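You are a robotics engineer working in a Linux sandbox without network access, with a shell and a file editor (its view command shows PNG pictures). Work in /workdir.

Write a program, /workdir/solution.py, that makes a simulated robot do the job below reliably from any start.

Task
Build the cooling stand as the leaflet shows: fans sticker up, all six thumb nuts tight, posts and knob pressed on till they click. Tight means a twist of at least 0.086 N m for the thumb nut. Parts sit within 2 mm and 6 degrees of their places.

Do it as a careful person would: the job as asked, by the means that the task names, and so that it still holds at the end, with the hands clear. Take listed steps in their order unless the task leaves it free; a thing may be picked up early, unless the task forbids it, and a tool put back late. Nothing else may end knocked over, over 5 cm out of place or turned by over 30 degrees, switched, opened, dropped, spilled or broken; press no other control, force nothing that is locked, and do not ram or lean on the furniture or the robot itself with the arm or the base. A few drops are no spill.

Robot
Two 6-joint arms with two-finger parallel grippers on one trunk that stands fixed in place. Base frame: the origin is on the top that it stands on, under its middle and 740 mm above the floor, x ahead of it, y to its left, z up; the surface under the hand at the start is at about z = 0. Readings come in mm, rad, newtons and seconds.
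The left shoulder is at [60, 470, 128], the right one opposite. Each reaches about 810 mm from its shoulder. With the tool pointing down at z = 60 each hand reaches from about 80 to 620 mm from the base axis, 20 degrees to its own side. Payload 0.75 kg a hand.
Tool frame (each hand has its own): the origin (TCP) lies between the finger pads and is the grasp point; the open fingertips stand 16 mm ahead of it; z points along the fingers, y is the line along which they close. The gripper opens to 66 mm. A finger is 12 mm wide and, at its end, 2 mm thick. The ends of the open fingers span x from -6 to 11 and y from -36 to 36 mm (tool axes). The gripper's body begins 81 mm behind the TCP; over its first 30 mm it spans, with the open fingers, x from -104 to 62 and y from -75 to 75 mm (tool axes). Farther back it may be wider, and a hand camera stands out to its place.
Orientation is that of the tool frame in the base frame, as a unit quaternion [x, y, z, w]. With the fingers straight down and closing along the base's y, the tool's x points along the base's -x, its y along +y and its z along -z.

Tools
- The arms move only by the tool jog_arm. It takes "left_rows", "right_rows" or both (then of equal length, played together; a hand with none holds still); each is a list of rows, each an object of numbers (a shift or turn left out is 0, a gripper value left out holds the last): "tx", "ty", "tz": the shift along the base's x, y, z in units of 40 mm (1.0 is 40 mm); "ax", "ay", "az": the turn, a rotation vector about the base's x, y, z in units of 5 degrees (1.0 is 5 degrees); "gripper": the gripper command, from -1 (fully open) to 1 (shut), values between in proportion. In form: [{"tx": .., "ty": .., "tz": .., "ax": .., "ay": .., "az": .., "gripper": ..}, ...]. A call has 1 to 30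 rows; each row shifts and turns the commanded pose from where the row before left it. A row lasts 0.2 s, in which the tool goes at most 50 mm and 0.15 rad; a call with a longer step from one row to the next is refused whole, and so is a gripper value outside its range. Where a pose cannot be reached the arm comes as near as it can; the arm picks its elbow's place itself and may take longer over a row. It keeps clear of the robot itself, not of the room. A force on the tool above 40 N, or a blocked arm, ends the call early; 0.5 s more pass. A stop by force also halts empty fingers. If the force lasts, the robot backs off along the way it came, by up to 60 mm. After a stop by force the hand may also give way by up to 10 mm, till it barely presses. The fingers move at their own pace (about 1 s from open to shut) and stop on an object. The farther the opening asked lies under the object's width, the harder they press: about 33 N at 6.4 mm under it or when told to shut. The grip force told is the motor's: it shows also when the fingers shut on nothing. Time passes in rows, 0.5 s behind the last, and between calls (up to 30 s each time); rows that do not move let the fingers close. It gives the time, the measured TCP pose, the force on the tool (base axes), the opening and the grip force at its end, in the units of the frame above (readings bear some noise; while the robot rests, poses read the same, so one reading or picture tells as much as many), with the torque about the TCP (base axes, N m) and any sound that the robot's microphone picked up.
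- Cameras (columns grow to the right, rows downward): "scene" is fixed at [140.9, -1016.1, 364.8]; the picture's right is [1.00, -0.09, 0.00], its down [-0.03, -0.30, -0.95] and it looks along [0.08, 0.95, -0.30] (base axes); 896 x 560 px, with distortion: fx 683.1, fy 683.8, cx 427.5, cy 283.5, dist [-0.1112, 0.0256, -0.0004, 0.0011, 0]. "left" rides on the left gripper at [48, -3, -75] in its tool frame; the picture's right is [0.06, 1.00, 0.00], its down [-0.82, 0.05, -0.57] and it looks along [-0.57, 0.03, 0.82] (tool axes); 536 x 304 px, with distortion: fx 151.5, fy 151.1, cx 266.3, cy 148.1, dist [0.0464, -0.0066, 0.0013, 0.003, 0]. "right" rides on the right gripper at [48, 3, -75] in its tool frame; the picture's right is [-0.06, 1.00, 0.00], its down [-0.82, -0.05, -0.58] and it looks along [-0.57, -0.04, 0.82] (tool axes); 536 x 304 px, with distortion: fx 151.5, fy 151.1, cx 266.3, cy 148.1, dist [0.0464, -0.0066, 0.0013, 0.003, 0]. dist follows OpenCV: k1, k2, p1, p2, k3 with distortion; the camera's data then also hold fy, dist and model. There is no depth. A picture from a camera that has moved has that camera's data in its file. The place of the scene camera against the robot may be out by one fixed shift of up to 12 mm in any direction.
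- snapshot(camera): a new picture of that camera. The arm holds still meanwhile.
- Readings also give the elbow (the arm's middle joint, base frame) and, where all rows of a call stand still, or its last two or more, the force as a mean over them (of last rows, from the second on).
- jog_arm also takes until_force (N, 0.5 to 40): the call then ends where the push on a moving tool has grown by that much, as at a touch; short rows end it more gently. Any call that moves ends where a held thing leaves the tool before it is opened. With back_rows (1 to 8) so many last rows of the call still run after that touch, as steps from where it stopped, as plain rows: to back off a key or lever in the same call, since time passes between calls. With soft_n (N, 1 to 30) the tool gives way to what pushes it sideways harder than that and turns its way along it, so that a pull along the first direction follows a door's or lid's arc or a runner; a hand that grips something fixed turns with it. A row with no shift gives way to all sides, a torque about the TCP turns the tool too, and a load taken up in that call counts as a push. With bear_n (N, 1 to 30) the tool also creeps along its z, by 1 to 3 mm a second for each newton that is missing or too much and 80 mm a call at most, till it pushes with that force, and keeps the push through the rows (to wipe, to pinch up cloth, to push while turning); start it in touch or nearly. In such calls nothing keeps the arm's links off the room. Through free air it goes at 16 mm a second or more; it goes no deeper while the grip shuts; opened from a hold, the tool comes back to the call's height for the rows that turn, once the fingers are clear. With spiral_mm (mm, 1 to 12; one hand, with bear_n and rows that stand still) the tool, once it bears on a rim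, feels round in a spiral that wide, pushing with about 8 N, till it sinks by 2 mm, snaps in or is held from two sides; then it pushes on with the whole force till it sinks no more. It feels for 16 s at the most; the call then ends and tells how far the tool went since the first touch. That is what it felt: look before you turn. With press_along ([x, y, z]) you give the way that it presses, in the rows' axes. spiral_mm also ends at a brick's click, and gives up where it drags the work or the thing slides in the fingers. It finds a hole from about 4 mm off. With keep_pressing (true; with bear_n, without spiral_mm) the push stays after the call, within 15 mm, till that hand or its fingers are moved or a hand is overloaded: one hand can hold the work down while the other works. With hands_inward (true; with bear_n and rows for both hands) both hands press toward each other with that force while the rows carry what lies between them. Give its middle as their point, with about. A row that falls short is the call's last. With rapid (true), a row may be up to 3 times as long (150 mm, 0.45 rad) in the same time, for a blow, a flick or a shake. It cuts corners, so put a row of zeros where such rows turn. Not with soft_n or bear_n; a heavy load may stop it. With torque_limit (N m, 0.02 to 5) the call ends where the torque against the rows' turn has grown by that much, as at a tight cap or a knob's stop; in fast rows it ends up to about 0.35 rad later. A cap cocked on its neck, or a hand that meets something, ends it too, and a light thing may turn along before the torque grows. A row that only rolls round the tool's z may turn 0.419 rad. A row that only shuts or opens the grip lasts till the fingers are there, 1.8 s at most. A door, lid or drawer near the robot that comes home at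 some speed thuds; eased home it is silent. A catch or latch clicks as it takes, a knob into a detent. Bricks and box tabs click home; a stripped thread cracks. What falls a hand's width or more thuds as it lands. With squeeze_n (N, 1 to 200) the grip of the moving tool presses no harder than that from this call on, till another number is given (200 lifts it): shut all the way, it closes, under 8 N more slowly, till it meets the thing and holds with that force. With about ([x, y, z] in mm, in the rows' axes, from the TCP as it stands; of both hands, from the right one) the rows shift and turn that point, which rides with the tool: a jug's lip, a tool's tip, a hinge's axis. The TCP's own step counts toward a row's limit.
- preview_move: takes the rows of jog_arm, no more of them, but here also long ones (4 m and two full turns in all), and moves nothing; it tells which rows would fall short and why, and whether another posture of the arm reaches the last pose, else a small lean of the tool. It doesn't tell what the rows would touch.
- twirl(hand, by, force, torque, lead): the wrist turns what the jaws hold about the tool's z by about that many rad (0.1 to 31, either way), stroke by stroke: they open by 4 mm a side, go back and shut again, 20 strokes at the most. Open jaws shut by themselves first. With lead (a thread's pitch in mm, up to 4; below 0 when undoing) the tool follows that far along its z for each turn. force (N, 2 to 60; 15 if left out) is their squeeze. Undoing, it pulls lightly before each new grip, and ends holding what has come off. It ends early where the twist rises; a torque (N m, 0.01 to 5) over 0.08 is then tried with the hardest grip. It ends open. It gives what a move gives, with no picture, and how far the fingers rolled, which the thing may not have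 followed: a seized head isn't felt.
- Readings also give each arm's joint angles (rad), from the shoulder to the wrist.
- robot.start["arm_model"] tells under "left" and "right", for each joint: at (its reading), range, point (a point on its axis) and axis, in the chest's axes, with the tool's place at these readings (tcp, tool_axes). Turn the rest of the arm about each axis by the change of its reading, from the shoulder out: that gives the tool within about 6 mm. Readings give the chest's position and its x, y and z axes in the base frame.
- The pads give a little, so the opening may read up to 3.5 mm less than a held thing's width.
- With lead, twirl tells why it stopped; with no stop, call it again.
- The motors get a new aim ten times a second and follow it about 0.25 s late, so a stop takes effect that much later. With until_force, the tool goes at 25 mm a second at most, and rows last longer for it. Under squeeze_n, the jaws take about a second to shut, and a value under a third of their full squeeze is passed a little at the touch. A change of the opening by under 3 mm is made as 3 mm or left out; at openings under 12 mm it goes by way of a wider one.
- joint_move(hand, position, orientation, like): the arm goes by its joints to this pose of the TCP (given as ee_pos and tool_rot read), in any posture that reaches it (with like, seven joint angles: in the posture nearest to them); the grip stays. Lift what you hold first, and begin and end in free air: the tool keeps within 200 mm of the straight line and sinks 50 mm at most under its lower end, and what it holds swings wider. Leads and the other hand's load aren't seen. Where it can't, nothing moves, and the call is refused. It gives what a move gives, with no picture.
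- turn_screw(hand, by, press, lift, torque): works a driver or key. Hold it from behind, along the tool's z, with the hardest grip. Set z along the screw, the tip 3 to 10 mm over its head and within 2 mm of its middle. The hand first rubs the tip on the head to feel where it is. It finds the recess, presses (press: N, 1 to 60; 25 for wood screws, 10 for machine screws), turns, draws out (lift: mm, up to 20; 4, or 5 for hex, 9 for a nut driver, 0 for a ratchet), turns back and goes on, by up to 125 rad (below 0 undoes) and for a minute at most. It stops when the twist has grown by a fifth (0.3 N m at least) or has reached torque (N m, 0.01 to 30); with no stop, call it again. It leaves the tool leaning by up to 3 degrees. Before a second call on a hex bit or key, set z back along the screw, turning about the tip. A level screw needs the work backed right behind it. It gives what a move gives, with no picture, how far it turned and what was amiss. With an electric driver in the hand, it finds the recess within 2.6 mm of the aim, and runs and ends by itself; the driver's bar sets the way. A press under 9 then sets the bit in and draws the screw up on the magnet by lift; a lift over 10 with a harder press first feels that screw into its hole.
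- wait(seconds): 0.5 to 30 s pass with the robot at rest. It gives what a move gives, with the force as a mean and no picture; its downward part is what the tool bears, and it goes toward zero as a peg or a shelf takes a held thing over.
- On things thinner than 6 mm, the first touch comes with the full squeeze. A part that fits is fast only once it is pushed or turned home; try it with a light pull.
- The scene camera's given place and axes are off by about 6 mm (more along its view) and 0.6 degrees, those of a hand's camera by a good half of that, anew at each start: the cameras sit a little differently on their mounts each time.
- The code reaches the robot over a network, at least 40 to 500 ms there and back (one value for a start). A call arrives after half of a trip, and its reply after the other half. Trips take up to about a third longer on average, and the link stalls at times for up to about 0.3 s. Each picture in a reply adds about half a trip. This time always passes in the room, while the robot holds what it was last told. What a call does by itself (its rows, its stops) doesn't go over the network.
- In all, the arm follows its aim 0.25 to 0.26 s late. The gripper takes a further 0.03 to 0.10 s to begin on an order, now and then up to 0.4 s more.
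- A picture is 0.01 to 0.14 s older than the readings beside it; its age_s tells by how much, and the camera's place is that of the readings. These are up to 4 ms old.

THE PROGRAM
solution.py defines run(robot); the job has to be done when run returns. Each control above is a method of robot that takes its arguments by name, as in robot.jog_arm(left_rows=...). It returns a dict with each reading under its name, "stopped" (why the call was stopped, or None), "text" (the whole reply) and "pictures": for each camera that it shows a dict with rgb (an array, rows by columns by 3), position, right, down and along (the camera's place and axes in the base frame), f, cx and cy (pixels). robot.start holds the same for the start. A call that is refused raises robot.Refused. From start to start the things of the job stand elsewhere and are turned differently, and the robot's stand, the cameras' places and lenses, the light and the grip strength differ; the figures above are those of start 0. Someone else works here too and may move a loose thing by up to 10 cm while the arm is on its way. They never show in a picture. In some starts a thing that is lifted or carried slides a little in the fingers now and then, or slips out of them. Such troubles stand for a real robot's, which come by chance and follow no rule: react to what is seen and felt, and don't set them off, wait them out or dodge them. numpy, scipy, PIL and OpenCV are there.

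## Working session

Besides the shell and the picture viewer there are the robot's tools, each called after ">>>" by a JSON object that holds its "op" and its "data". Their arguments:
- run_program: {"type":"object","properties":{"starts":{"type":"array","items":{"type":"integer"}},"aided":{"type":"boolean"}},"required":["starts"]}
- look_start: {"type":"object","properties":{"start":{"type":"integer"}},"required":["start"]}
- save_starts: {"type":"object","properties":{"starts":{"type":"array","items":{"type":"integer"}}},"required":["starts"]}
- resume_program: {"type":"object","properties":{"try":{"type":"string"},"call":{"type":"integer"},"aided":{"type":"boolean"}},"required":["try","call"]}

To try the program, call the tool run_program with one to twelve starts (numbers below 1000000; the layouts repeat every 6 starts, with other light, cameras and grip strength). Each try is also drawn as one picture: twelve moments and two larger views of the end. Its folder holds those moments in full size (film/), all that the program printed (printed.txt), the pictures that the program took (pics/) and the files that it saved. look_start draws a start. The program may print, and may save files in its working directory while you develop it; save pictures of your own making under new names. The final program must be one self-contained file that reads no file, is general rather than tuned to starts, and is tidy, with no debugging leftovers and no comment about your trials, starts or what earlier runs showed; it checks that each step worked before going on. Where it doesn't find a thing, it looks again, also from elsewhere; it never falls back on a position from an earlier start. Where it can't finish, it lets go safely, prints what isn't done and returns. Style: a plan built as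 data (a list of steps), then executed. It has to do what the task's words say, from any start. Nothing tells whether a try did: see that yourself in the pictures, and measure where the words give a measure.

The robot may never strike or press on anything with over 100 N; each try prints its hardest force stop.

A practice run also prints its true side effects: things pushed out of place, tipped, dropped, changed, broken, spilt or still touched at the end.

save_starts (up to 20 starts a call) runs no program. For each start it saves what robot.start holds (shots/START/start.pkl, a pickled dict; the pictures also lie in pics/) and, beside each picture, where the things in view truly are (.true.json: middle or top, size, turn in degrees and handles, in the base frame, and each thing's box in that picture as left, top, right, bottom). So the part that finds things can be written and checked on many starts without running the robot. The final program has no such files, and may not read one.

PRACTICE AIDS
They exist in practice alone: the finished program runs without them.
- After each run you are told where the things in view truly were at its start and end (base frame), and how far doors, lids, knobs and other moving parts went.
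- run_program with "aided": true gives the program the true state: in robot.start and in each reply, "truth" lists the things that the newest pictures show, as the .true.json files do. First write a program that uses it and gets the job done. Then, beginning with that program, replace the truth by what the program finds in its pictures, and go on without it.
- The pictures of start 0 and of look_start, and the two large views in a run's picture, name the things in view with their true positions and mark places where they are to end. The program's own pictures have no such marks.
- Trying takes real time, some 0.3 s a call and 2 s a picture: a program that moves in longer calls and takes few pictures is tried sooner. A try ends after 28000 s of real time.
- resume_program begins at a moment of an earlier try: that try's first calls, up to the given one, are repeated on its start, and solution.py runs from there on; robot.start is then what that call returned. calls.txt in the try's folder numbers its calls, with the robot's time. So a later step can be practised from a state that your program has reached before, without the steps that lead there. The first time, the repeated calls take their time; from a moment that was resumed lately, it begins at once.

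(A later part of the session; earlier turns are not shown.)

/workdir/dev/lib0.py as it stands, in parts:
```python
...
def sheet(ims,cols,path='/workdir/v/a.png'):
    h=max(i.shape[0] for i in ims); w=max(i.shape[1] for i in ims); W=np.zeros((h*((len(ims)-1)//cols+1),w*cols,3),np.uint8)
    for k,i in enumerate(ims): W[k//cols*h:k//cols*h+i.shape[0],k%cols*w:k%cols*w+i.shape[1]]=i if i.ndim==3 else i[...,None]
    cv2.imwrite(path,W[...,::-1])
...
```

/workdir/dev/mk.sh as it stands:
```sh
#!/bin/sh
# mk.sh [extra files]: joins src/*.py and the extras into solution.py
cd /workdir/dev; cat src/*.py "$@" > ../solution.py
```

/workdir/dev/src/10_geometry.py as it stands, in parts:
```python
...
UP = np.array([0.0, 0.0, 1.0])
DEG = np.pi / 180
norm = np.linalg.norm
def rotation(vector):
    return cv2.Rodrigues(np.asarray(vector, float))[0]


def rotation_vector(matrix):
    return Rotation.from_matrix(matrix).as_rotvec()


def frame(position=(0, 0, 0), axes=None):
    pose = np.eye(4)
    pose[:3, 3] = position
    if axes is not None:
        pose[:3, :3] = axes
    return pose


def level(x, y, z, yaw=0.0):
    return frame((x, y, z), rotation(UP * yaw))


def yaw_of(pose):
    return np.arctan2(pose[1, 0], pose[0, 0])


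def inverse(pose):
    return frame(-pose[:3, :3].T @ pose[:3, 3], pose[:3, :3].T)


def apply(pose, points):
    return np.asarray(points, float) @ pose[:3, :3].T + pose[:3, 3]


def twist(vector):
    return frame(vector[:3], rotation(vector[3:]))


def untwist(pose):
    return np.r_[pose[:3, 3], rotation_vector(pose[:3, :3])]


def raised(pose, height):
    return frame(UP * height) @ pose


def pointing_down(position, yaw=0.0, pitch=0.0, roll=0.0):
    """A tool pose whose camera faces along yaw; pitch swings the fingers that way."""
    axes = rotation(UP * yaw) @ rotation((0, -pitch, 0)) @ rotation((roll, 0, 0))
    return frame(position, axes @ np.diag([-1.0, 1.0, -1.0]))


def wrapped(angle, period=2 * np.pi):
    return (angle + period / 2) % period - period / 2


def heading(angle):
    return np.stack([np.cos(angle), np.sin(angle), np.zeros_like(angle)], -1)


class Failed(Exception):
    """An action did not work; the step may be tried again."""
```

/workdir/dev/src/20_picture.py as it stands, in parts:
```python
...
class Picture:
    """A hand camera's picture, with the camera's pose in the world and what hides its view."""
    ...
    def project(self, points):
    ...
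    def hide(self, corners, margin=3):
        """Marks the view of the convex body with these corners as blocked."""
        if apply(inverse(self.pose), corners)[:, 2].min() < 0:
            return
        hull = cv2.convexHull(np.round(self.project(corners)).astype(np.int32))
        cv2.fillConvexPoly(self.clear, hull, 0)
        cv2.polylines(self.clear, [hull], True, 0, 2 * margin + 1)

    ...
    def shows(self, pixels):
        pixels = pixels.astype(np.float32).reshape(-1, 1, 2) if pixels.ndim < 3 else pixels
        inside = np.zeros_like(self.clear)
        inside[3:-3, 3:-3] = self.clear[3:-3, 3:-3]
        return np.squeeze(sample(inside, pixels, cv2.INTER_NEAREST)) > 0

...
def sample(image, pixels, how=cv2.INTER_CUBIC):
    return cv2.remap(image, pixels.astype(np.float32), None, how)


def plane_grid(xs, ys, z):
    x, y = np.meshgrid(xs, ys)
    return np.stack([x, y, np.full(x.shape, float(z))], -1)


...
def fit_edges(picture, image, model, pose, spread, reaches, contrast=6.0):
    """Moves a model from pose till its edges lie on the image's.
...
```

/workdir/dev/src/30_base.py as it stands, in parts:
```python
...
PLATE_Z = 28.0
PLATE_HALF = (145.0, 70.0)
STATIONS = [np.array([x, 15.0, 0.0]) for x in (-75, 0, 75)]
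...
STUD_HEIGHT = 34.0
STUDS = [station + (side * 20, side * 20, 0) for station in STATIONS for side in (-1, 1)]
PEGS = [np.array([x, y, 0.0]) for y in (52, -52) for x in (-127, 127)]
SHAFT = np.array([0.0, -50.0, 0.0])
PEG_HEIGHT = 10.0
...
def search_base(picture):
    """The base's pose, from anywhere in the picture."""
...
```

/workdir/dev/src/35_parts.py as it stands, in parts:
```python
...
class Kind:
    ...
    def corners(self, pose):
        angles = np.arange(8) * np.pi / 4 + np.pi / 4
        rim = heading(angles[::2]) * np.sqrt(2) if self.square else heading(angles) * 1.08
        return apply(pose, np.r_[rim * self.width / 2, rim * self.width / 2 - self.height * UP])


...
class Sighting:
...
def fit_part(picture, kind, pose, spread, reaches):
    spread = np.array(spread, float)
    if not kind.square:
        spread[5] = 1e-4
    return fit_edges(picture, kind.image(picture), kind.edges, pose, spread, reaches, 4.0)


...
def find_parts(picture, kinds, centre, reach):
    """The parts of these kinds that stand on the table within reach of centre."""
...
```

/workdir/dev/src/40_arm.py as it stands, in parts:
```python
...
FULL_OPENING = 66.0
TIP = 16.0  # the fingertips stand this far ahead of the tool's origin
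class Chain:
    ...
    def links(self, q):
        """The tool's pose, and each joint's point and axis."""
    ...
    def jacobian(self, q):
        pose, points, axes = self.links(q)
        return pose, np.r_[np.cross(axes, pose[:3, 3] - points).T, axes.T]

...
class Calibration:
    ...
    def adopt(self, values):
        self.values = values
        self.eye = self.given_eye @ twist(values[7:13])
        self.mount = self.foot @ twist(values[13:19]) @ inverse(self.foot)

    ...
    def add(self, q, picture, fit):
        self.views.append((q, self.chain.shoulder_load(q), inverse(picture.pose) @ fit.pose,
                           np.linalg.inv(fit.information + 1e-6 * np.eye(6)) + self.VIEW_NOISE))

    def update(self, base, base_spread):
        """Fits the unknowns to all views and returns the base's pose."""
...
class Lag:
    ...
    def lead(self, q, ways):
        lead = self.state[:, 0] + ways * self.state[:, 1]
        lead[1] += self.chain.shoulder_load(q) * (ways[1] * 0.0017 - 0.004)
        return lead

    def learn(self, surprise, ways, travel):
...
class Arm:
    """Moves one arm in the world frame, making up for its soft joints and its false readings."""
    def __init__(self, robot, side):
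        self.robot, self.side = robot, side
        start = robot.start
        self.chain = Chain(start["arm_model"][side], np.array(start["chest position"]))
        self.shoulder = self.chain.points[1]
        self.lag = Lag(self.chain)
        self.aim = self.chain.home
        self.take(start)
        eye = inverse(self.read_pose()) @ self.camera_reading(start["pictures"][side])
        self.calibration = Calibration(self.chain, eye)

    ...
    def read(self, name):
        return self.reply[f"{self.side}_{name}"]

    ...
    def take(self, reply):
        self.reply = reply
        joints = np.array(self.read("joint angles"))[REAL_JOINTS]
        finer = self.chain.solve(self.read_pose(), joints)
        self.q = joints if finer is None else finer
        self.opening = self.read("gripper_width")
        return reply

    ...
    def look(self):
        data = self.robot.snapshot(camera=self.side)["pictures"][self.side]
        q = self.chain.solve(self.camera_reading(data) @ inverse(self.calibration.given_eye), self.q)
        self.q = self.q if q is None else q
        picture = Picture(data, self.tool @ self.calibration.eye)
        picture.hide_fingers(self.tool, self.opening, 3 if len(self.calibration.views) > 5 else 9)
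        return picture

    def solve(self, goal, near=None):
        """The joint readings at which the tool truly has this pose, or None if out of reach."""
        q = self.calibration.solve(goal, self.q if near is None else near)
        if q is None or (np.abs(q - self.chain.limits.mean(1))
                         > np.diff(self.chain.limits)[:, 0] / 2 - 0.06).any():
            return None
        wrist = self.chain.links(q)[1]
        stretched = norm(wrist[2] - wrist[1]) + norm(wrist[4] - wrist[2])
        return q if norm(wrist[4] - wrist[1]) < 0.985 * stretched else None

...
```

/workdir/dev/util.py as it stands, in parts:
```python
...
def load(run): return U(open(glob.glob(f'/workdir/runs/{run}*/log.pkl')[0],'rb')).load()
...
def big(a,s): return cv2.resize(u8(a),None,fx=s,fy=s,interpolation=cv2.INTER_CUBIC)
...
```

```bash
cd /workdir/dev; python - <<'E'
p='src/40_arm.py'; s=open(p).read()
s=s.replace('''        self.aim = self.chain.home
''','''        self.aim, self.adrift = self.chain.home, False
        self.white = np.ones(3)
''')
s=s.replace("picture = Picture(data, self.tool @ self.calibration.eye)","picture = Picture(data, self.tool @ self.calibration.eye, self.white)")
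old=s[s.index('    def solve(self, goal, near=None):'):]
new='''    def bearing(self, place):
        return np.arctan2(place[1] - self.shoulder[1], place[0] - self.shoulder[0])

    def solve(self, goal):
        """The joint readings at which the tool truly has this pose, or None if out of reach."""
        bearing = self.bearing(goal[:3, 3])
        spin = wrapped(bearing - yaw_of(goal) + np.pi)
        q = self.calibration.solve(goal, np.array([bearing, 0.2, 1.6, 0, 1.3, spin]))
        if q is None or (np.abs(q - self.chain.limits.mean(1))
                         > np.diff(self.chain.limits)[:, 0] / 2 - 0.06).any():
            return None
        wrist = self.chain.links(q)[1]
        stretched = norm(wrist[2] - wrist[1]) + norm(wrist[4] - wrist[2])
        return q if norm(wrist[4] - wrist[1]) < 0.98 * stretched else None

    @staticmethod
    def row(start, end, count=1):
        values = np.r_[(end[:3, 3] - start[:3, 3]) / 40,
                       rotation_vector(end[:3, :3] @ start[:3, :3].T) / (5 * DEG)] / count
        return dict(zip(("tx", "ty", "tz", "ax", "ay", "az"), values.tolist()))

    def allowed(self, goals):
        """Whether the robot would go through these poses without shying from its own body."""
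        angles = [self.solve(goal) for goal in goals]
        if any(q is None for q in angles):
            return False
        poses = [self.aim] + [self.chain.pose(q) for q in angles]
        rows = [self.row(start, end) for start, end in zip(poses, poses[1:])]
        try:
            return "fall short" not in self.robot.preview_move(**{self.side + "_rows": rows})["text"]
        except self.robot.Refused:
            return False

    def send(self, poses, opening=None, **options):
        """Plays poses of the readings' frame as rows."""
        rows = []
        for pose in poses:
            count = int(max(norm(pose[:3, 3] - self.aim[:3, 3]) / 49,
                            norm(rotation_vector(pose[:3, :3] @ self.aim[:3, :3].T)) / 0.147)) + 1
            rows += [self.row(self.aim, pose, count) for _ in range(count)]
            self.aim = pose
        if opening is not None:
            rows[0]["gripper"] = float(np.clip(1 - 2 * opening / FULL_OPENING, -1, 1))
        for first in range(0, len(rows), 30):
            reply = self.take(self.robot.jog_arm(**{self.side + "_rows": rows[first:first + 30]},
                                                 **options))
            if reply["stopped"] or "out of reach" in reply["text"]:
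                self.resume()
                raise Failed(f"the {self.side} arm stopped: {reply['stopped'] or 'out of reach'}")
        return reply

    def resume(self):
        """Takes up the aim again, roughly, after the robot has moved it by itself."""
        self.aim = self.chain.pose(self.q + self.lag.lead(self.q, np.zeros(6)))
        self.adrift = True

    def anchor(self):
        """Makes the aim exactly known again; the hand has to be in free air."""
        aim = self.chain.pose(self.q + self.lag.lead(self.q, np.zeros(6)))
        try:
            self.take(self.robot.joint_move(hand=self.side, position=aim[:3, 3].tolist(),
                                            orientation=Rotation.from_matrix(aim[:3, :3]).as_quat().tolist(),
                                            like=list(self.read("joint angles"))))
            self.aim, self.adrift = aim, False
        except self.robot.Refused:
            pass

    def follow(self, path, opening=None, free=True):
        """Leads the joints along a path, then rests the aim amid their friction bands."""
        start, ways, aims = self.q, np.zeros(6), []
        for before, q in zip([start] + path, path):
            ways = np.where(np.abs(q - before) > 2e-4, np.sign(q - before), ways)
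            aims.append(q + self.lag.lead(q, ways))
        aims += [aims[-1], aims[-1], path[-1] + self.lag.lead(path[-1], np.zeros(6))]
        self.send([self.chain.pose(aim) for aim in aims], opening)
        if free and not self.adrift:
            self.lag.learn(path[-1] - self.q, ways, np.abs(path[-1] - start).max())

    def move(self, *goals, opening=None, step=30.0, free=True):
        """Goes through the poses on straight lines, with a short rest at each corner."""
        path, pose, q = [], self.tool, self.q
        for goal in goals:
            path += path[-1:]
            shift = goal[:3, 3] - pose[:3, 3]
            turn = rotation_vector(goal[:3, :3] @ pose[:3, :3].T)
            count = int(max(norm(shift) / step, norm(turn) / 0.12)) + 1
            for part in np.arange(1, count + 1) / count:
                q = self.calibration.solve(
                    frame(pose[:3, 3] + part * shift, rotation(part * turn) @ pose[:3, :3]), q)
                if q is None:
                    raise Failed(f"the {self.side} arm cannot reach that far")
                path.append(q)
            pose = goal
        self.follow(path, opening, free)

    def route(self, goal, height):
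        """The poses of a way to goal that keeps the tool at or above height."""
        start, end = (raised(pose, max(height - pose[2, 3], 0)) for pose in (self.tool, goal))
        q = self.solve(goal)
        if q is None:
            raise Failed(f"the {self.side} arm cannot reach that far")
        middle = (start[:3, 3] + end[:3, 3]) / 2
        unwind = [pointing_down(middle, self.bearing(middle))] if abs(q[5] - self.q[5]) > 2 else []
        return [start] + unwind + [end, goal]

    def travel(self, goal, height, opening=None):
        if self.adrift:
            self.move(self.route(goal, height)[0])
            self.anchor()
        self.move(*self.route(goal, height), opening=opening)

    def settle(self, goal, point=(0, 0, TIP), tolerance=0.4, tries=7):
        """Brings a point of the tool exactly over its goal; the wrist makes the last corrections."""
        wanted = self.calibration.solve(goal, self.q)
        if wanted is None:
            raise Failed(f"the {self.side} arm cannot reach that far")
        for turn in range(tries + 1):
            tool = self.tool
            error = apply(goal, point) - apply(tool, point)
            lean = rotation_vector(goal[:3, :3] @ tool[:3, :3].T)
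            if turn == tries or (np.hypot(norm(error[:2]), 20 * lean[2]) < tolerance
                                 and abs(error[2]) < 1 + tolerance and norm(lean) < 0.012 + 0.01 * tolerance):
                return norm(error[:2])
            step = wanted - self.q
            step[np.abs(step) < np.array([3, 3, 3, 0, 0, 3]) * (1e-3 if turn < 2 else 1.5e-3)] = 0
            for _ in range(2):
                here = apply(self.calibration.tool(self.q + step), point)
                slopes = np.stack([(apply(self.calibration.tool(self.q + step + e), point) - here)
                                   for e in np.eye(6)[3:5] * 1e-4], 1) / 1e-4
                step[3:5] += np.linalg.solve(slopes[:2], (apply(goal, point) - here)[:2])
            step[np.abs(step) < 0.8e-3] = 0
            self.follow([self.q + step])

    def swing(self, q, rise):
        """The joint angles after the shoulder alone has raised the tool by rise."""
        return q + np.eye(6)[1] * rise / self.chain.jacobian(q)[1][2, 1]

    def grip(self, opening, **options):
        self.send([self.aim], opening, **options)
        return self.opening


'''
s=s.replace(old,new)
open(p,'w').write(s)
E
cat > src/50_bench.py <<'E'
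# ---------------------------------------------------------------------------- the table

TRAVEL_Z = 95.0  # nothing on the table reaches this high
EASEL_FOOT = 470.0  # the leaflet leans back at 60 degrees from here or farther out

# Points on the outside of a finger (the +y one, shut) and of the gripper's body, in the tool frame.
FINGER_SKIN = np.array([(x, y, z) for z, y in ((16, 3), (6, 7), (-6, 12), (-22, 19), (-36, 31), (-50, 42))
                        for x in (-7, 2, 11)], float)
BODY_SKIN = np.array([(x, side * y, -81) for x, y in ((62, 0), (62, 25), (20, 75), (-20, 75), (-104, 22))
                      for side in (-1, 1)], float)


def hand_points(opening):
    finger = FINGER_SKIN + (0, opening / 2, 0)
    return np.vstack([finger, finger * (1, -1, 1), BODY_SKIN])


def gap_to(points, pose, half, square):
    """How far points are from an upright block or cylinder with its top face at pose."""
    local = apply(inverse(pose), points)
    aside = (np.abs(local[:, :2]) - half).max(1) if square else norm(local[:, :2], axis=1) - half
    return np.maximum(aside, local[:, 2])


class Bench:
    """What is known of the table: the base, the parts that lie about and the steps that are built."""

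    def __init__(self, shoulders):
        self.shoulders = shoulders
        self.base = None
        self.loose = []
        self.built = []

    def seat(self, step):
        return self.base @ frame(step.seat)

    def under_base(self, place):
        return gap_to(np.r_[place, 0][None], self.base, PLATE_HALF, True)[0] < 0

    def hide_built(self, picture):
        for step in self.built:
            picture.hide(step.kind.corners(self.seat(step)), 2)

    def note(self, picture, kinds, centre, reach):
        """Enters the loose parts that the picture shows, and returns them."""
        self.hide_built(picture)
        entered = []
        for part in find_parts(picture, kinds, centre, reach):
            rivals = [other for other in self.loose
                      if norm(other.place - part.place) < 0.42 * (other.kind.width + part.kind.width)]
            if not self.under_base(part.place) and all(
                    part.support / part.distance > other.support / other.distance for other in rivals):
                self.loose = [other for other in self.loose if other not in rivals] + [part]
                entered.append(part)
        return [part for part in entered if part in self.loose]

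    def clearance(self, points, ignored=None):
        """How near the points come to anything but the table and the ignored part."""
        bodies = [(self.base, PLATE_HALF, True), (frame((0, 0, 400)), 45, False)]
        for shoulder in self.shoulders:
            bodies += [(frame(shoulder * (1, 1, 0) + height * UP), radius, False)
                       for radius, height in ((100, 20), (62, 400))]
        bodies += [(self.base @ frame(stud + STUD_HEIGHT * UP), 2, False) for stud in STUDS]
        bodies += [(self.seat(step), step.kind.width / 2, step.kind.square) for step in self.built]
        bodies += [(part.pose, part.kind.width / 2, part.kind.square)
                   for part in self.loose if part is not ignored]
        easel = (EASEL_FOOT - points[:, 0]) * np.sin(60 * DEG) + points[:, 2] * np.cos(60 * DEG)
        return min(easel.min(), *(gap_to(points, *body).min() for body in bodies))


E
cat > src/60_builder.py <<'E'
# ---------------------------------------------------------------------------- the job

@dataclass(frozen=True, eq=False)
class Step:
    name: str
    kind: Kind
    seat: np.ndarray  # where the middle of the part's top face ends, in the base's frame
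    pin: float  # the height of the stud or peg that it goes over
    fasten: str  # the builder's method that takes it home from there


def make_plan():
    plan, top = [], 0.0
    for kind in (FILTER, FAN, GUARD):
        top += kind.height
        plan += [Step(f"{kind.name} {number}", kind, station + top * UP, STUD_HEIGHT, "slide_down")
                 for number, station in enumerate(STATIONS, 1)]
    for kind, places, floor, pin, fasten in ((NUT, STUDS, top, STUD_HEIGHT, "screw_down"),
                                             (POST, PEGS, 0, PEG_HEIGHT, "press_home"),
                                             (KNOB, [SHAFT], 0, PEG_HEIGHT, "press_home")):
        plan += [Step(f"{kind.name} {number}", kind, place + (floor + kind.height) * UP, pin, fasten)
                 for number, place in enumerate(places, 1)]
    return plan


# Views of the base: the point on it (x, y), the camera's distance, its yaw, pitch and roll in degrees.
CALIBRATION_VIEWS = [
    (0, 10, 250, 0, -8, 0), (0, 10, 230, 35, 0, 8), (40, 10, 200, 60, -10, -10), (-60, 10, 190, 20, 18, 0),
    (-70, 10, 190, -25, 0, 18), (0, 10, 200, -55, -5, 0), (70, 10, 190, -25, 15, -15),
    (80, 10, 180, 15, -22, -5), (0, 10, 175, 0, 5, 22), (-20, 10, 175, 10, -25, 0),
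    (0, 10, 175, 0, 20, -15), (0, 10, 260, 10, 10, 0)]
# Views of the table: distance and bearing from the right shoulder, and pitch.
SURVEY_VIEWS = [(190, 55, -10), (190, -25, -10), (380, -5, 0), (380, 62, 0), (580, 45, 15), (580, 75, 15)]


def viewing(target, distance, yaw, pitch=0.0, roll=0.0):
    """The tool pose whose camera has the target in the part of its picture clear of the fingers."""
    pose = pointing_down((0, 0, 0), yaw, pitch, roll)
    return frame(target - apply(pose, (48 - 0.26 * distance, 0, -75 + 0.966 * distance)), pose[:3, :3])


def holding(kind, top, yaw, pitch):
    """The tool pose that has a part between its fingertips; top is the middle of its top face."""
    axes = pointing_down((0, 0, 0), yaw, pitch)[:3, :3]
    depth = kind.grip_depth - 5 * abs(np.sin(pitch))
    pads = top - 0.6 * depth * UP
    return frame(pads - (TIP - 0.4 * depth) * axes[:, 2], axes)


class Builder:
    def __init__(self, robot):
        self.left, self.right = Arm(robot, "left"), Arm(robot, "right")
        self.bench = Bench([self.left.shoulder, self.right.shoulder])
        self.held = None  # the held part, its pose in the tool frame

    # ------------------------------------------------------------ looking

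    def park(self, arm):
        arm.travel(pointing_down((330, 0.88 * arm.shoulder[1], 270)), 240)

    def calibrate(self, arm):
        bench, calibration, whites = self.bench, arm.calibration, []
        base_spread = (100, 100, 1) if arm is self.right else (0.1, 0.1, 0.0005)
        for x, y, distance, yaw, pitch, roll in CALIBRATION_VIEWS:
            target = apply(bench.base, (x, y, 0))
            facing = yaw_of(bench.base) + np.pi / 2 if arm is self.right else arm.bearing(target)
            view = viewing(target, distance, facing + yaw * DEG, pitch * DEG, roll * DEG)
            back = frame(target, rotation(heading(arm.bearing(target) - np.pi / 2) * 5 * DEG)) @ frame(-target)
            for _ in range(8):
                if arm.solve(view) is not None:
                    break
                view = back @ view
            else:
                continue
            arm.travel(view, 120)
            picture = arm.look()
            fit = fit_edges(picture, picture.gray, base_edges, bench.base, [15, 15, 15, 0.08, 0.08, 0.08],
                            (7, 5, 3, 2, 1.5))
            if fit.support < 0.7:
                fit = search_base(picture)
            if fit.support > 0.7:
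                calibration.add(arm.q, picture, fit)
                bench.base = calibration.update(bench.base, base_spread)
                pixels = picture.project(apply(fit.pose, plane_grid(np.arange(-40, 41, 20), [-25], 0)))
                whites += list(sample(picture.rgb, pixels)[0][picture.shows(pixels)])
        if len(calibration.views) < 7:
            raise Failed(f"the {arm.side} camera does not see the base well enough")
        arm.white = arm.white * np.median(whites / np.mean(whites, 1)[:, None], 0)

    def find_base(self):
        arm = self.right
        for place in ((260, -220), (260, -350), (260, -100)):
            arm.travel(viewing(np.r_[place, PLATE_Z], 300, 0, -8 * DEG), 240)
            picture = arm.look()
            fit = search_base(picture)
            if fit.support > 0.7:
                arm.calibration.add(arm.q, picture, fit)
                self.bench.base = arm.calibration.update(level(*fit.pose[:2, 3], PLATE_Z, yaw_of(fit.pose)),
                                                         (100, 100, 1))
                return
        raise Failed("the base is not in sight")

    def survey(self):
        arm = self.right
        self.bench.loose = []
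        for reach, bearing, pitch in SURVEY_VIEWS:
            target = arm.shoulder * (1, 1, 0) + reach * heading(bearing * DEG)
            arm.travel(viewing(target, 320, bearing * DEG, pitch * DEG), 200)
            self.bench.note(arm.look(), KINDS, target[:2], 400)

    # ------------------------------------------------------------ taking parts

    def grasps(self, arm, part):
        """The ways to take a part as (cost, yaw, pitch), the best first."""
        kind, bearing, ways = part.kind, arm.bearing(part.place), []
        turns = (0, 180) if kind is GUARD else range(0, 360, 90 if kind.square else 15)
        hand = hand_points(self.opening_for(kind))
        for turn, pitch in itertools.product(turns, (0, -8, 8, -15, 15, -22, 22)):
            yaw = (yaw_of(part.pose) if kind.square else bearing) + turn * DEG
            spin = abs(wrapped(yaw - bearing)) / DEG
            tool = holding(kind, part.pose[:3, 3], yaw, pitch * DEG)
            if spin < 155 and arm.solve(raised(tool, TRAVEL_Z + 40)) is not None and arm.solve(tool) is not None:
                room = self.bench.clearance(apply(tool, hand), part)
                cost = max(0, 12 - room) + 3 * max(0, 4 - room) + 0.02 * spin
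                ways.append((cost + abs(pitch) * (1.0 if kind is NUT else 0.3), yaw, pitch * DEG))
        return sorted(ways)

    @staticmethod
    def opening_for(kind):
        return min(kind.width + 16, FULL_OPENING)

    @staticmethod
    def travel_height(kind):
        return TRAVEL_Z + TIP + max(kind.height - kind.grip_depth, 0)

    def choose_grasp(self, arm, part):
        for _, yaw, pitch in self.grasps(arm, part)[:25]:
            tool = holding(part.kind, part.pose[:3, 3], yaw, pitch)
            inward = frame(-6 * heading(arm.bearing(part.place)))
            if arm.allowed([inward @ pose for pose in arm.route(tool, self.travel_height(part.kind))[1:]]):
                return yaw, pitch
        raise Failed(f"no way to take the {part.kind.name}")

    def pick(self, arm, part):
        kind, bench = part.kind, self.bench
        yaw, pitch = self.choose_grasp(arm, part)
        hover = raised(holding(kind, part.pose[:3, 3], yaw, pitch), kind.grip_depth + 25)
        arm.travel(hover, self.travel_height(kind), self.opening_for(kind))
        picture = arm.look()
        bench.loose.remove(part)
        seen = [other for other in bench.note(picture, [kind], part.place, 130)
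                if norm(other.place - part.place) < 12]
        if not seen:
            raise Failed(f"the {kind.name} is not where it was")
        turned = wrapped(yaw_of(seen[0].pose) - yaw, np.pi / 2) if kind.square else 0
        part = seen[0]
        top = np.r_[part.place, kind.rests_at + kind.height]
        if arm is self.right:
            top = fit_part(picture, kind, level(*top, yaw + turned), (3, 3, 0.02, 0.001, 0.001, 0.05), (2, 1.5)).pose[:3, 3]
        else:
            top = part.pose[:3, 3]
        tool = holding(kind, top, yaw + turned, pitch)
        arm.move(raised(tool, kind.grip_depth + 8))
        arm.settle(raised(tool, kind.grip_depth + 4), tolerance=0.8, tries=3)
        arm.move(tool, step=8, free=False)
        arm.settle(tool, tolerance=0.8, tries=3)
        bench.loose.remove(part)
        opening = arm.grip(0)
        if not kind.width - 4.5 < opening < kind.width + 2:
            arm.grip(self.opening_for(kind))
            raise Failed(f"the fingers did not close on the {kind.name}")
        pose = inverse(arm.tool) @ level(*top, yaw_of(arm.tool) + np.pi)
        pose[1, 3] = 0
        self.held = Sighting(kind, pose, 1, 0)
        arm.move(raised(arm.tool, 25), step=10, free=False)

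    def relay(self, part):
        """The left arm brings a part within reach of the right one."""
        arm, bench, kind = self.left, self.bench, part.kind
        self.park(self.right)
        if not arm.calibration.views:
            self.calibrate(arm)
        self.pick(arm, part)
        spots = []
        for x, y in itertools.product(np.arange(100, 420, 15.0), np.arange(-120, 120, 15.0)):
            beyond = [max(0, norm((x, y) - each.shoulder[:2]) - 545) for each in (self.left, self.right)]
            pose = level(x, y, kind.height, arm.bearing((x, y)))
            rim = np.array([x, y, 0]) + (kind.width / 2 + 12) * heading(np.arange(12) * np.pi / 6)
            spots.append((0.15 * sum(beyond) + max(0, 20 - bench.clearance(rim)), len(spots), pose))
        for _, _, pose in sorted(spots)[:30]:
            tool = pose @ inverse(self.held.pose)
            if arm.allowed(arm.route(tool, self.travel_height(kind))[1:]):
                arm.travel(raised(tool, 15), self.travel_height(kind))
                arm.settle(raised(tool, 6), tolerance=1, tries=2)
                arm.move(raised(tool, -1), step=4, free=False)
                self.release(arm)
                bench.loose.append(Sighting(kind, pose, 0.5, 300))
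                self.park(arm)
                return bench.loose[-1]
        raise Failed(f"no room to lay the {kind.name} down")

    def release(self, arm):
        arm.grip(self.opening_for(self.held.kind))
        arm.move(raised(arm.tool, self.held.kind.grip_depth + 20), step=10, free=False)
        self.held = None

    def fetch(self, kind):
        if not any(part.kind is kind for part in self.bench.loose):
            self.survey()
        choices = [(min([way[0] for way in self.grasps(self.right, part)[:1]] + [100]) - 10 * part.support, part)
                   for part in self.bench.loose if part.kind is kind]
        if not choices:
            raise Failed(f"no {kind.name} is in sight")
        part = min(choices, key=lambda choice: choice[0])[1]
        ways = self.grasps(self.right, part)
        if (not ways or ways[0][2] > 10 * DEG) and self.grasps(self.left, part):
            part = self.relay(part)
        self.pick(self.right, part)

    # ------------------------------------------------------------ putting parts on

    def measure(self, arm):
        """Measures the held part in the fingers and the base in one picture; returns the base's pose."""
        held, picture = self.held, arm.look()
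        fit = fit_part(picture, held.kind, arm.tool @ held.pose, (3, 1, 0.05, 0.003, 0.003, 0.02), (5, 3, 2, 1.5))
        if fit.support < 0.5:
            raise Failed(f"the {held.kind.name} is not seen in the fingers")
        held.pose = inverse(arm.tool) @ fit.pose
        picture.hide(held.kind.corners(fit.pose))
        self.bench.hide_built(picture)
        fit = fit_edges(picture, picture.gray, base_edges, self.bench.base, (3, 3, 0.5, 0.002, 0.002, 0.02),
                        (5, 3, 2, 1.5))
        if fit.support < 0.6:
            raise Failed("the base is not where it was")
        self.bench.base = level(*fit.pose[:2, 3], PLATE_Z, yaw_of(fit.pose))
        return fit.pose

    def mount(self, step):
        arm, kind, base = self.right, step.kind, self.bench.base
        bearing = arm.bearing(self.bench.seat(step)[:3, 3])
        turn = wrapped(bearing - yaw_of(base))
        turn -= wrapped(turn, np.pi / 2)
        touching = level(*step.seat[:2], step.pin + kind.height, turn)
        underside = lambda: apply(self.held.pose, -kind.height * UP)
        arm.travel(raised(base @ touching @ inverse(self.held.pose), 10), self.travel_height(kind))
        for _ in range(2):
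            base = self.measure(arm)
            goal = base @ touching @ inverse(self.held.pose)
            above = arm.calibration.tool(arm.swing(arm.solve(goal), 3))
            arm.settle(above, underside(), 0.3)
        arm.follow([arm.swing(arm.q, goal[2, 3] - arm.tool[2, 3] - depth) for depth in (0, 2, 4, 5)], free=False)
        getattr(self, step.fasten)(step, goal)

    def slide_down(self, step, touching):
        arm = self.right
        if arm.tool[2, 3] > touching[2, 3] - 2.5:
            raise Failed(f"the {step.kind.name} did not go over its studs")
        travel = step.pin - step.seat[2] + step.kind.height - max(step.kind.grip_depth - step.kind.height + 1, 0)
        arm.move(raised(touching, -travel), step=5, free=False)
        self.release(arm)

    def screw_down(self, step, touching):
        arm = self.right
        for _ in range(4):
            arm.take(arm.robot.twirl(hand=arm.side, by=31, lead=0.7, torque=0.12))
            arm.resume()
            print(step.name, arm.tool[2, 3] - touching[2, 3], {k: v for k, v in arm.reply.items() if k not in ('truth', 'text') and not k.startswith(('left', 'chest'))})
            if arm.reply["stopped"]:
                break
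        self.release(arm)

    def press_home(self, step, touching):
        arm = self.right
        for force in (10, 20, 30):
            try:
                arm.send([arm.aim] * 8, bear_n=force)
            except Failed as f:
                print(f)
            arm.resume()
            print(step.name, force, arm.tool[2, 3] - touching[2, 3], {k: v for k, v in arm.reply.items() if k not in ('truth', 'text') and not k.startswith(('left', 'chest'))})
        self.release(arm)

    def perform(self, step):
        if self.held is None:
            self.fetch(step.kind)
        self.mount(step)
        self.bench.built.append(step)


E
cat > log.py <<'E'


# ---- dev only
import pickle, os, time, sys, io, traceback
np.set_printoptions(precision=2, suppress=True, linewidth=200)
def show(T):
    x = untwist(T); return np.r_[x[:3], np.degrees(x[3:])]
TRACE = open('trace.txt', 'w')
def note(*a):
    print(*a, file=TRACE); TRACE.flush()
class Logged:
    def __init__(s, robot):
        s._r = robot; s.start = robot.start; s.Refused = robot.Refused; s.log = []; s.n = 0; s.tag = None; s.truth = robot.start.get('truth')
    def __getattr__(s, name):
        if name.startswith('__'): raise AttributeError(name)
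        f = getattr(s._r, name)
        def call(**k):
            s.n += 1
            r = f(**k)
            if 'truth' in r: s.truth = r['truth']
            fr = sys._getframe(1); where = []
            while fr: where.append(fr.f_code.co_name); fr = fr.f_back
            s.log.append(dict(n=s.n, name=name, k=k, tag=s.tag, where=where[:8], r={a: b for a, b in r.items() if a != 'pictures'}))
            return r
        return call
PICS = []; BUILDER = []
_look = Arm.look
def look(s):
    _snap = s.robot.snapshot; got = {}
    class R:
        def snapshot(_, **k):
            got['r'] = _snap(**k); return got['r']
    keep = s.robot; s.robot = R()
    try: p = _look(s)
    finally: s.robot = keep
    d = dict(got['r']['pictures'][s.side]); d['rgb'] = np.asarray(d['rgb'], np.uint8)
    B = BUILDER[0] if BUILDER else None
    PICS.append(dict(n=keep.n, tag=keep.tag, by=sys._getframe(1).f_code.co_name, data=d, pose=p.pose.copy(), tool=s.tool, q=s.q.copy(), opening=s.opening, side=s.side, white=s.white, truth=got['r'].get('truth'),
                     base=B and B.bench.base, built=B and [t.name for t in B.bench.built], held=B and B.held and (B.held.kind.name, B.held.pose.copy())))
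    return p
Arm.look = look
def save(robot, **extra):
    pickle.dump(dict(log=robot.log, pics=PICS, start=robot.start, **extra), open('log.pkl', 'wb'))
def dump_state(B, n):
    def arm(a): return dict(aim=a.aim, adrift=a.adrift, white=a.white, lag=(a.lag.state.copy(), a.lag.covariance.copy()), values=a.calibration.values, views=list(a.calibration.views), reply={k: v for k, v in a.reply.items() if k != 'pictures'})
    S = dict(left=arm(B.left), right=arm(B.right), base=B.bench.base, loose=[(p.kind.name, p.pose, p.support, p.distance) for p in B.bench.loose], built=[t.name for t in B.bench.built], held=B.held and (B.held.kind.name, B.held.pose), n=n, start=B.right.robot.start)
    os.makedirs('states', exist_ok=True); pickle.dump(S, open(f'states/{n}.pkl', 'wb'))
def load_state(robot, path, plan):
    S = pickle.load(open(path, 'rb')); robot.start = S['start']; robot.n = S['n']; B = Builder(robot); K = {k.name: k for k in KINDS}
    for a in (B.left, B.right):
        d = S[a.side]; a.aim = d['aim']; a.adrift = d['adrift']; a.white = d['white']; a.lag.state, a.lag.covariance = d['lag']; a.calibration.adopt(d['values']); a.calibration.views = d['views']; a.take(d['reply'])
    B.bench.base = S['base']; B.bench.loose = [Sighting(K[k], p, s, d) for k, p, s, d in S['loose']]; B.bench.built = [t for t in plan if t.name in S['built']]
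    B.held = S['held'] and Sighting(K[S['held'][0]], S['held'][1], 1, 0)
    return B
def traced(cls, name, after):
    f = getattr(cls, name)
    def g(s, *a, **k):
        r = f(s, *a, **k); after(s, r, *a, **k); return r
    setattr(cls, name, g)
traced(Arm, 'settle', lambda s, r, goal, *a, **k: note('   settle', s.robot.n, round(r, 2), 'dz', round(s.tool[2, 3] - goal[2, 3], 2), 'lean', np.degrees(rotation_vector(goal[:3, :3] @ s.tool[:3, :3].T))))
traced(Arm, 'grip', lambda s, r, o, **k: note('   grip', s.robot.n, o, '->', r, s.read('grip_force'), 'tool', s.tool[:3, 3]))
E
cat > e6.py <<'E'
traced(Builder,'measure',lambda s,r,arm: note('   measure',arm.robot.n,'held',show(s.held.pose@twist([0,0,0,0,np.pi,0])),'base',show(r)))
traced(Builder,'choose_grasp',lambda s,r,arm,p: note('  grasp',arm.side,p.kind.name,p.pose[:3,3],np.degrees(r)))
def run(robot):
    robot=Logged(robot); B=Builder(robot); BUILDER.append(B); plan=make_plan()
    try:
        B.park(B.left); B.find_base(); B.calibrate(B.right); B.survey(); dump_state(B,robot.n)
        note('survey',robot.n,[(p.kind.name,p.place.round(),round(p.support,2)) for p in B.bench.loose])
        for step in plan[:6]:
            for attempt in range(3):
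                robot.tag=step.name; note(step.name,robot.n)
                try:
                    B.perform(step); break
                except Failed as f:
                    note('  FAILED',robot.n,f); print(step.name,f); B.right.look()
                    B.right.move(raised(B.right.tool,15),free=False)
            else: return
            B.right.look(); dump_state(B,robot.n)
    finally: save(robot)
E
./mk.sh log.py e6.py; cd ..; python -c "import solution"; rm -f trace.txt
```

```text
(no output)
```

>>> {"op": "run_program", "data": {"starts": [0,1], "aided": true}}

```text
start 0: the program crashed; ended at 0 s after 0 calls; force stops 0; side effects: none; picture: runs/010_start0/film.png
truly, at the start (base frame, mm): cooling stand base middle [274.0, -206.0, 31.0], turned -85.0 degrees; dust filter middle [198.0, 60.0, 4.0], turned -81.0 degrees; white fan middle [104.0, -21.0, 8.0], turned -71.0 degrees; finger guard middle [268.0, -420.0, 11.0], turned -84.0 degrees; dust filter middle [309.0, 107.0, 4.0], turned -69.0 degrees; white fan middle [280.0, 4.0, 8.0], turned -89.0 degrees; finger guard middle [349.0, -411.0, 11.0], turned -84.0 degrees; dust filter middle [406.0, 96.0, 4.0], turned -80.0 degrees; white fan middle [421.0, -31.0, 8.0], turned -92.0 degrees; finger guard middle [431.0, -402.0, 11.0], turned -84.0 degrees; thumb nut middle [419.0, -179.0, 6.0], turned 127.0 degrees; thumb nut middle [399.0, -93.0, 6.0], turned 96.0 degrees; thumb nut middle [384.0, -168.0, 6.0], turned 99.0 degrees; thumb nut middle [405.0, -246.0, 6.0], turned 80.0 degrees; thumb nut middle [447.0, -247.0, 6.0], turned 80.0 degrees; thumb nut middle [422.0, -313.0, 6.0], turned 66.0 degrees
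truly, at the end (base frame, mm): cooling stand base middle [274.0, -206.0, 31.0], turned -85.0 degrees; dust filter middle [198.0, 60.0, 4.0], turned -81.0 degrees; white fan middle [104.0, -21.0, 8.0], turned -71.0 degrees; finger guard middle [268.0, -420.0, 11.0], turned -84.0 degrees; dust filter middle [309.0, 107.0, 4.0], turned -69.0 degrees; white fan middle [280.0, 4.0, 8.0], turned -89.0 degrees; finger guard middle [349.0, -411.0, 11.0], turned -84.0 degrees; dust filter middle [406.0, 96.0, 4.0], turned -80.0 degrees; white fan middle [421.0, -31.0, 8.0], turned -92.0 degrees; finger guard middle [431.0, -402.0, 11.0], turned -84.0 degrees; thumb nut middle [419.0, -179.0, 6.0], turned 127.0 degrees; thumb nut middle [399.0, -93.0, 6.0], turned 96.0 degrees; thumb nut middle [384.0, -168.0, 6.0], turned 99.0 degrees; thumb nut middle [405.0, -246.0, 6.0], turned 80.0 degrees; thumb nut middle [447.0, -247.0, 6.0], turned 80.0 degrees; thumb nut middle [422.0, -313.0, 6.0], turned 66.0 degrees
Traceback (most recent call last):
  File "solution.py", line 1295, in run
    B.park(B.left); B.find_base(); B.calibrate(B.right); B.survey(); dump_state(B,robot.n)
    ~~~~~~^^^^^^^^
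  File "solution.py", line 998, in park
    arm.travel(pointing_down((330, 0.88 * arm.shoulder[1], 270)), 240)
    ~~~~~~~~~~^^^^^^^^^^^^^^^^^^^^^^^^^^^^^^^^^^^^^^^^^^^^^^^^^^^^^^^^
  File "solution.py", line 837, in travel
    self.move(*self.route(goal, height), opening=opening)
    ~~~~~~~~~^^^^^^^^^^^^^^^^^^^^^^^^^^^^^^^^^^^^^^^^^^^^
  File "solution.py", line 818, in move
    raise Failed(f"the {self.side} arm cannot reach that far")
<run_path>.Failed: the left arm cannot reach that far

start 1: the program ran to its end; ended at 206 s after 107 calls; force stops 0; side effects: cs filter1 is still touched; picture: runs/010_start1/film.png
truly, at the start (base frame, mm): cooling stand base middle [258.0, -204.0, 31.0], turned -87.0 degrees; dust filter middle [95.0, -29.0, 4.0], turned -55.0 degrees; white fan middle [179.0, -5.0, 8.0], turned -99.0 degrees; finger guard middle [269.0, -416.0, 11.0], turned -96.0 degrees; dust filter middle [212.0, 108.0, 4.0], turned -75.0 degrees; white fan middle [256.0, -3.0, 8.0], turned -76.0 degrees; finger guard middle [351.0, -425.0, 11.0], turned -96.0 degrees; dust filter middle [308.0, 114.0, 4.0], turned -89.0 degrees; white fan middle [414.0, -20.0, 8.0], turned -74.0 degrees; finger guard middle [432.0, -434.0, 11.0], turned -96.0 degrees; thumb nut middle [312.0, 1.0, 6.0], turned 90.0 degrees; thumb nut middle [434.0, -184.0, 6.0], turned 111.0 degrees; thumb nut middle [367.0, -115.0, 6.0], turned 115.0 degrees; thumb nut middle [431.0, -243.0, 6.0], turned 63.0 degrees; thumb nut middle [377.0, -239.0, 6.0], turned 102.0 degrees; thumb nut middle [393.0, -282.0, 6.0], turned 78.0 degrees
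truly, at the end (base frame, mm): cooling stand base middle [258.0, -204.0, 31.0], turned -87.0 degrees; dust filter middle [95.0, -29.0, 4.0], turned -55.0 degrees; white fan middle [179.0, -5.0, 8.0], turned -99.0 degrees; finger guard middle [269.0, -416.0, 11.0], turned -96.0 degrees; dust filter middle [270.0, -127.0, 79.0], turned -87.0 degrees; white fan middle [256.0, -3.0, 8.0], turned -76.0 degrees; finger guard middle [351.0, -425.0, 11.0], turned -96.0 degrees; dust filter middle [308.0, 114.0, 4.0], turned -89.0 degrees; white fan middle [414.0, -20.0, 8.0], turned -74.0 degrees; finger guard middle [432.0, -434.0, 11.0], turned -96.0 degrees; thumb nut middle [312.0, 1.0, 6.0], turned 90.0 degrees; thumb nut middle [434.0, -184.0, 6.0], turned 111.0 degrees; thumb nut middle [367.0, -115.0, 6.0], turned 115.0 degrees; thumb nut middle [431.0, -243.0, 6.0], turned 63.0 degrees; thumb nut middle [377.0, -239.0, 6.0], turned 102.0 degrees; thumb nut middle [393.0, -282.0, 6.0], turned 78.0 degrees
dust filter 1 the dust filter is not where it was
dust filter 1 the dust filter did not go over its studs
dust filter 1 the dust filter did not go over its studs
```

```bash
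cd /workdir; cat runs/010_start1/trace.txt; wc -l solution.py; cd dev; cat > vw.py <<'E'
# vw.py run n1 n2 ... [-s scale] [-c cols]: sheet of logged pictures by call number
from util import *
a=sys.argv[1:]; sc=1.3; cols=2
if '-s' in a: i=a.index('-s'); sc=float(a[i+1]); del a[i:i+2]
if '-c' in a: i=a.index('-c'); cols=int(a[i+1]); del a[i:i+2]
D=load(a[0])
if len(a)==1: print([(p['n'],p['by']) for p in D['pics']])
else: sheet([cv2.putText(big(p['data']['rgb'],sc),f"{p['n']} {p['tag']} {p['by']}",(5,18),0,.6,(255,255,0),1) for p in D['pics'] if str(p['n']) in a[1:]],cols)
E
python vw.py 010_start1
```

```text
survey 39 [('finger guard', array([ 426., -439.]), np.float64(0.75)), ('finger guard', array([ 344., -429.]), np.float64(0.68)), ('finger guard', array([ 262., -418.]), np.float64(0.62)), ('post', array([ 259., -513.]), np.float64(1.0)), ('post', array([ 191., -442.]), np.float64(1.0)), ('thumb nut', array([ 387., -285.]), np.float64(1.0)), ('thumb nut', array([ 372., -243.]), np.float64(1.0)), ('post', array([ 443., -522.]), np.float64(0.95)), ('dust filter', array([ 92., -30.]), np.float64(0.66)), ('thumb nut', array([ 426., -248.]), np.float64(0.95)), ('fan', array([411., -23.]), np.float64(0.79)), ('thumb nut', array([ 362., -119.]), np.float64(1.0)), ('thumb nut', array([ 429., -188.]), np.float64(1.0)), ('knob', array([ 445., -114.]), np.float64(0.68)), ('dust filter', array([210., 106.]), np.float64(0.64)), ('dust filter', array([306., 111.]), np.float64(0.59)), ('fan', array([176.,  -7.]), np.float64(0.76)), ('fan', array([253.,  -6.]), np.float64(0.83)), ('thumb nut', array([308.,  -3.]), np.float64(1.0))]
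dust filter 1 39
  grasp left dust filter [210.24 105.87   6.75] [284.01   0.  ]
   settle 59 0.7 dz 0.63 lean [-0.1  -0.08  0.02]
   settle 60 0.53 dz -0.29 lean [ 0.04  0.09 -0.21]
   grip 61 0 -> 48.9 27.9 tool [211.16 105.63  18.17]
   settle 65 0.94 dz -0.52 lean [-0.08 -0.06 -0.01]
   grip 67 66 -> 65.9 0.2 tool [99.74 73.46 18.02]
  grasp right dust filter [100.  75.   8.] [5.78 0.  ]
  FAILED 72 the dust filter is not where it was
dust filter 1 74
  grasp right dust filter [185.79  72.67   6.87] [95.54  8.  ]
   settle 79 0.51 dz -1.12 lean [ 0.08  0.17 -0.09]
   settle 81 0.74 dz -1.61 lean [ 0.07  0.15 -0.05]
   grip 82 0 -> 48.9 27.9 tool [185.51  69.39  17.98]
   measure 85 held [-0.87  0.71 10.21 -0.2   7.83  0.12] base [ 252.75 -206.49   27.76    0.04   -0.05  -87.36]
   settle 88 0.19 dz 0.5 lean [ 0.09 -0.05 -0.25]
   measure 89 held [-0.9   0.75 10.23 -0.17  7.95  0.19] base [ 252.81 -206.53   27.72    0.03   -0.04  -87.36]
   settle 91 0.03 dz -1.2 lean [ 0.03  0.14 -0.02]
  FAILED 92 the dust filter did not go over its studs
dust filter 1 94
   measure 96 held [-0.88  0.73 10.24 -0.16  8.01  0.15] base [ 252.74 -206.58   27.77    0.04   -0.04  -87.38]
   settle 101 0.18 dz -1.14 lean [ 0.19  0.07 -0.08]
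   measure 102 held [-0.89  0.73 10.25 -0.14  8.04  0.15] base [ 252.5  -206.37   27.37    0.03   -0.06  -87.42]
   settle 104 0.18 dz -0.62 lean [ 0.18  0.09 -0.13]
  FAILED 105 the dust filter did not go over its studs
1307 solution.py
[(3, 'find_base'), (5, 'calibrate'), (7, 'calibrate'), (9, 'calibrate'), (11, 'calibrate'), (13, 'calibrate'), (15, 'calibrate'), (17, 'calibrate'), (19, 'calibrate'), (21, 'calibrate'), (23, 'calibrate'), (25, 'calibrate'), (27, 'calibrate'), (29, 'survey'), (31, 'survey'), (33, 'survey'), (35, 'survey'), (37, 'survey'), (39, 'survey'), (42, 'calibrate'), (44, 'calibrate'), (46, 'calibrate'), (48, 'calibrate'), (50, 'calibrate'), (52, 'calibrate'), (54, 'calibrate'), (57, 'pick'), (72, 'pick'), (73, 'run'), (77, 'pick'), (85, 'measure'), (89, 'measure'), (93, 'run'), (96, 'measure'), (102, 'measure'), (106, 'run')]
```

```bash
cd /workdir/dev; python vw.py 010_start1 89 93 -s 2.6 -c 1; python - <<'E'
from util import *
D=load('010_start1')
class Rb: start=D['start']
a=Arm(Rb,'right')
for l in D['log']:
    if 86<=l['n']<=105 and l['name']=='jog_arm': print(l['n'],l['r']['right_ee_pos'],l['r']['right_wrist_force'],l['r']['right_gripper_width'],l['where'][2:5])
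E
```

```text
86 [265.9, -124.3, 85.4] [3.2, 4.3, -1.5] 48.9 ['settle', 'g', 'mount']
87 [265.5, -123.7, 85.6] [0.8, 2.1, -0.9] 48.9 ['settle', 'g', 'mount']
88 [265.1, -124.1, 85.6] [-3.9, -4.7, -4.0] 48.9 ['settle', 'g', 'mount']
90 [265.1, -123.9, 85.8] [2.1, 3.8, 0.5] 48.9 ['settle', 'g', 'mount']
91 [265.4, -124.2, 83.9] [-2.2, -1.9, -3.0] 48.9 ['settle', 'g', 'mount']
92 [265.4, -124.7, 81.4] [-3.7, -3.1, 1.8] 48.9 ['mount', 'perform', 'run']
94 [265.3, -125.1, 93.5] [3.0, 3.2, -1.2] 48.9 ['move', 'run', '<module>']
95 [265.2, -124.4, 92.4] [-4.3, -5.8, -3.1] 48.9 ['move', 'travel', 'mount']
97 [265.8, -124.2, 83.8] [-3.2, -5.7, -3.2] 48.9 ['settle', 'g', 'mount']
98 [265.3, -123.7, 84.0] [1.1, 2.8, 1.6] 48.9 ['settle', 'g', 'mount']
99 [265.6, -124.6, 83.8] [-2.1, -3.8, -3.2] 48.9 ['settle', 'g', 'mount']
100 [265.1, -124.1, 84.1] [0.9, 3.2, 0.1] 48.9 ['settle', 'g', 'mount']
101 [265.5, -124.2, 84.0] [3.9, 4.2, 1.4] 48.9 ['settle', 'g', 'mount']
103 [265.4, -124.2, 84.0] [2.7, 3.5, 0.4] 48.9 ['settle', 'g', 'mount']
104 [265.3, -124.1, 84.1] [-0.8, -2.1, -1.9] 48.9 ['settle', 'g', 'mount']
105 [265.5, -124.7, 81.5] [-3.0, -5.6, -0.2] 48.9 ['mount', 'perform', 'run']
```

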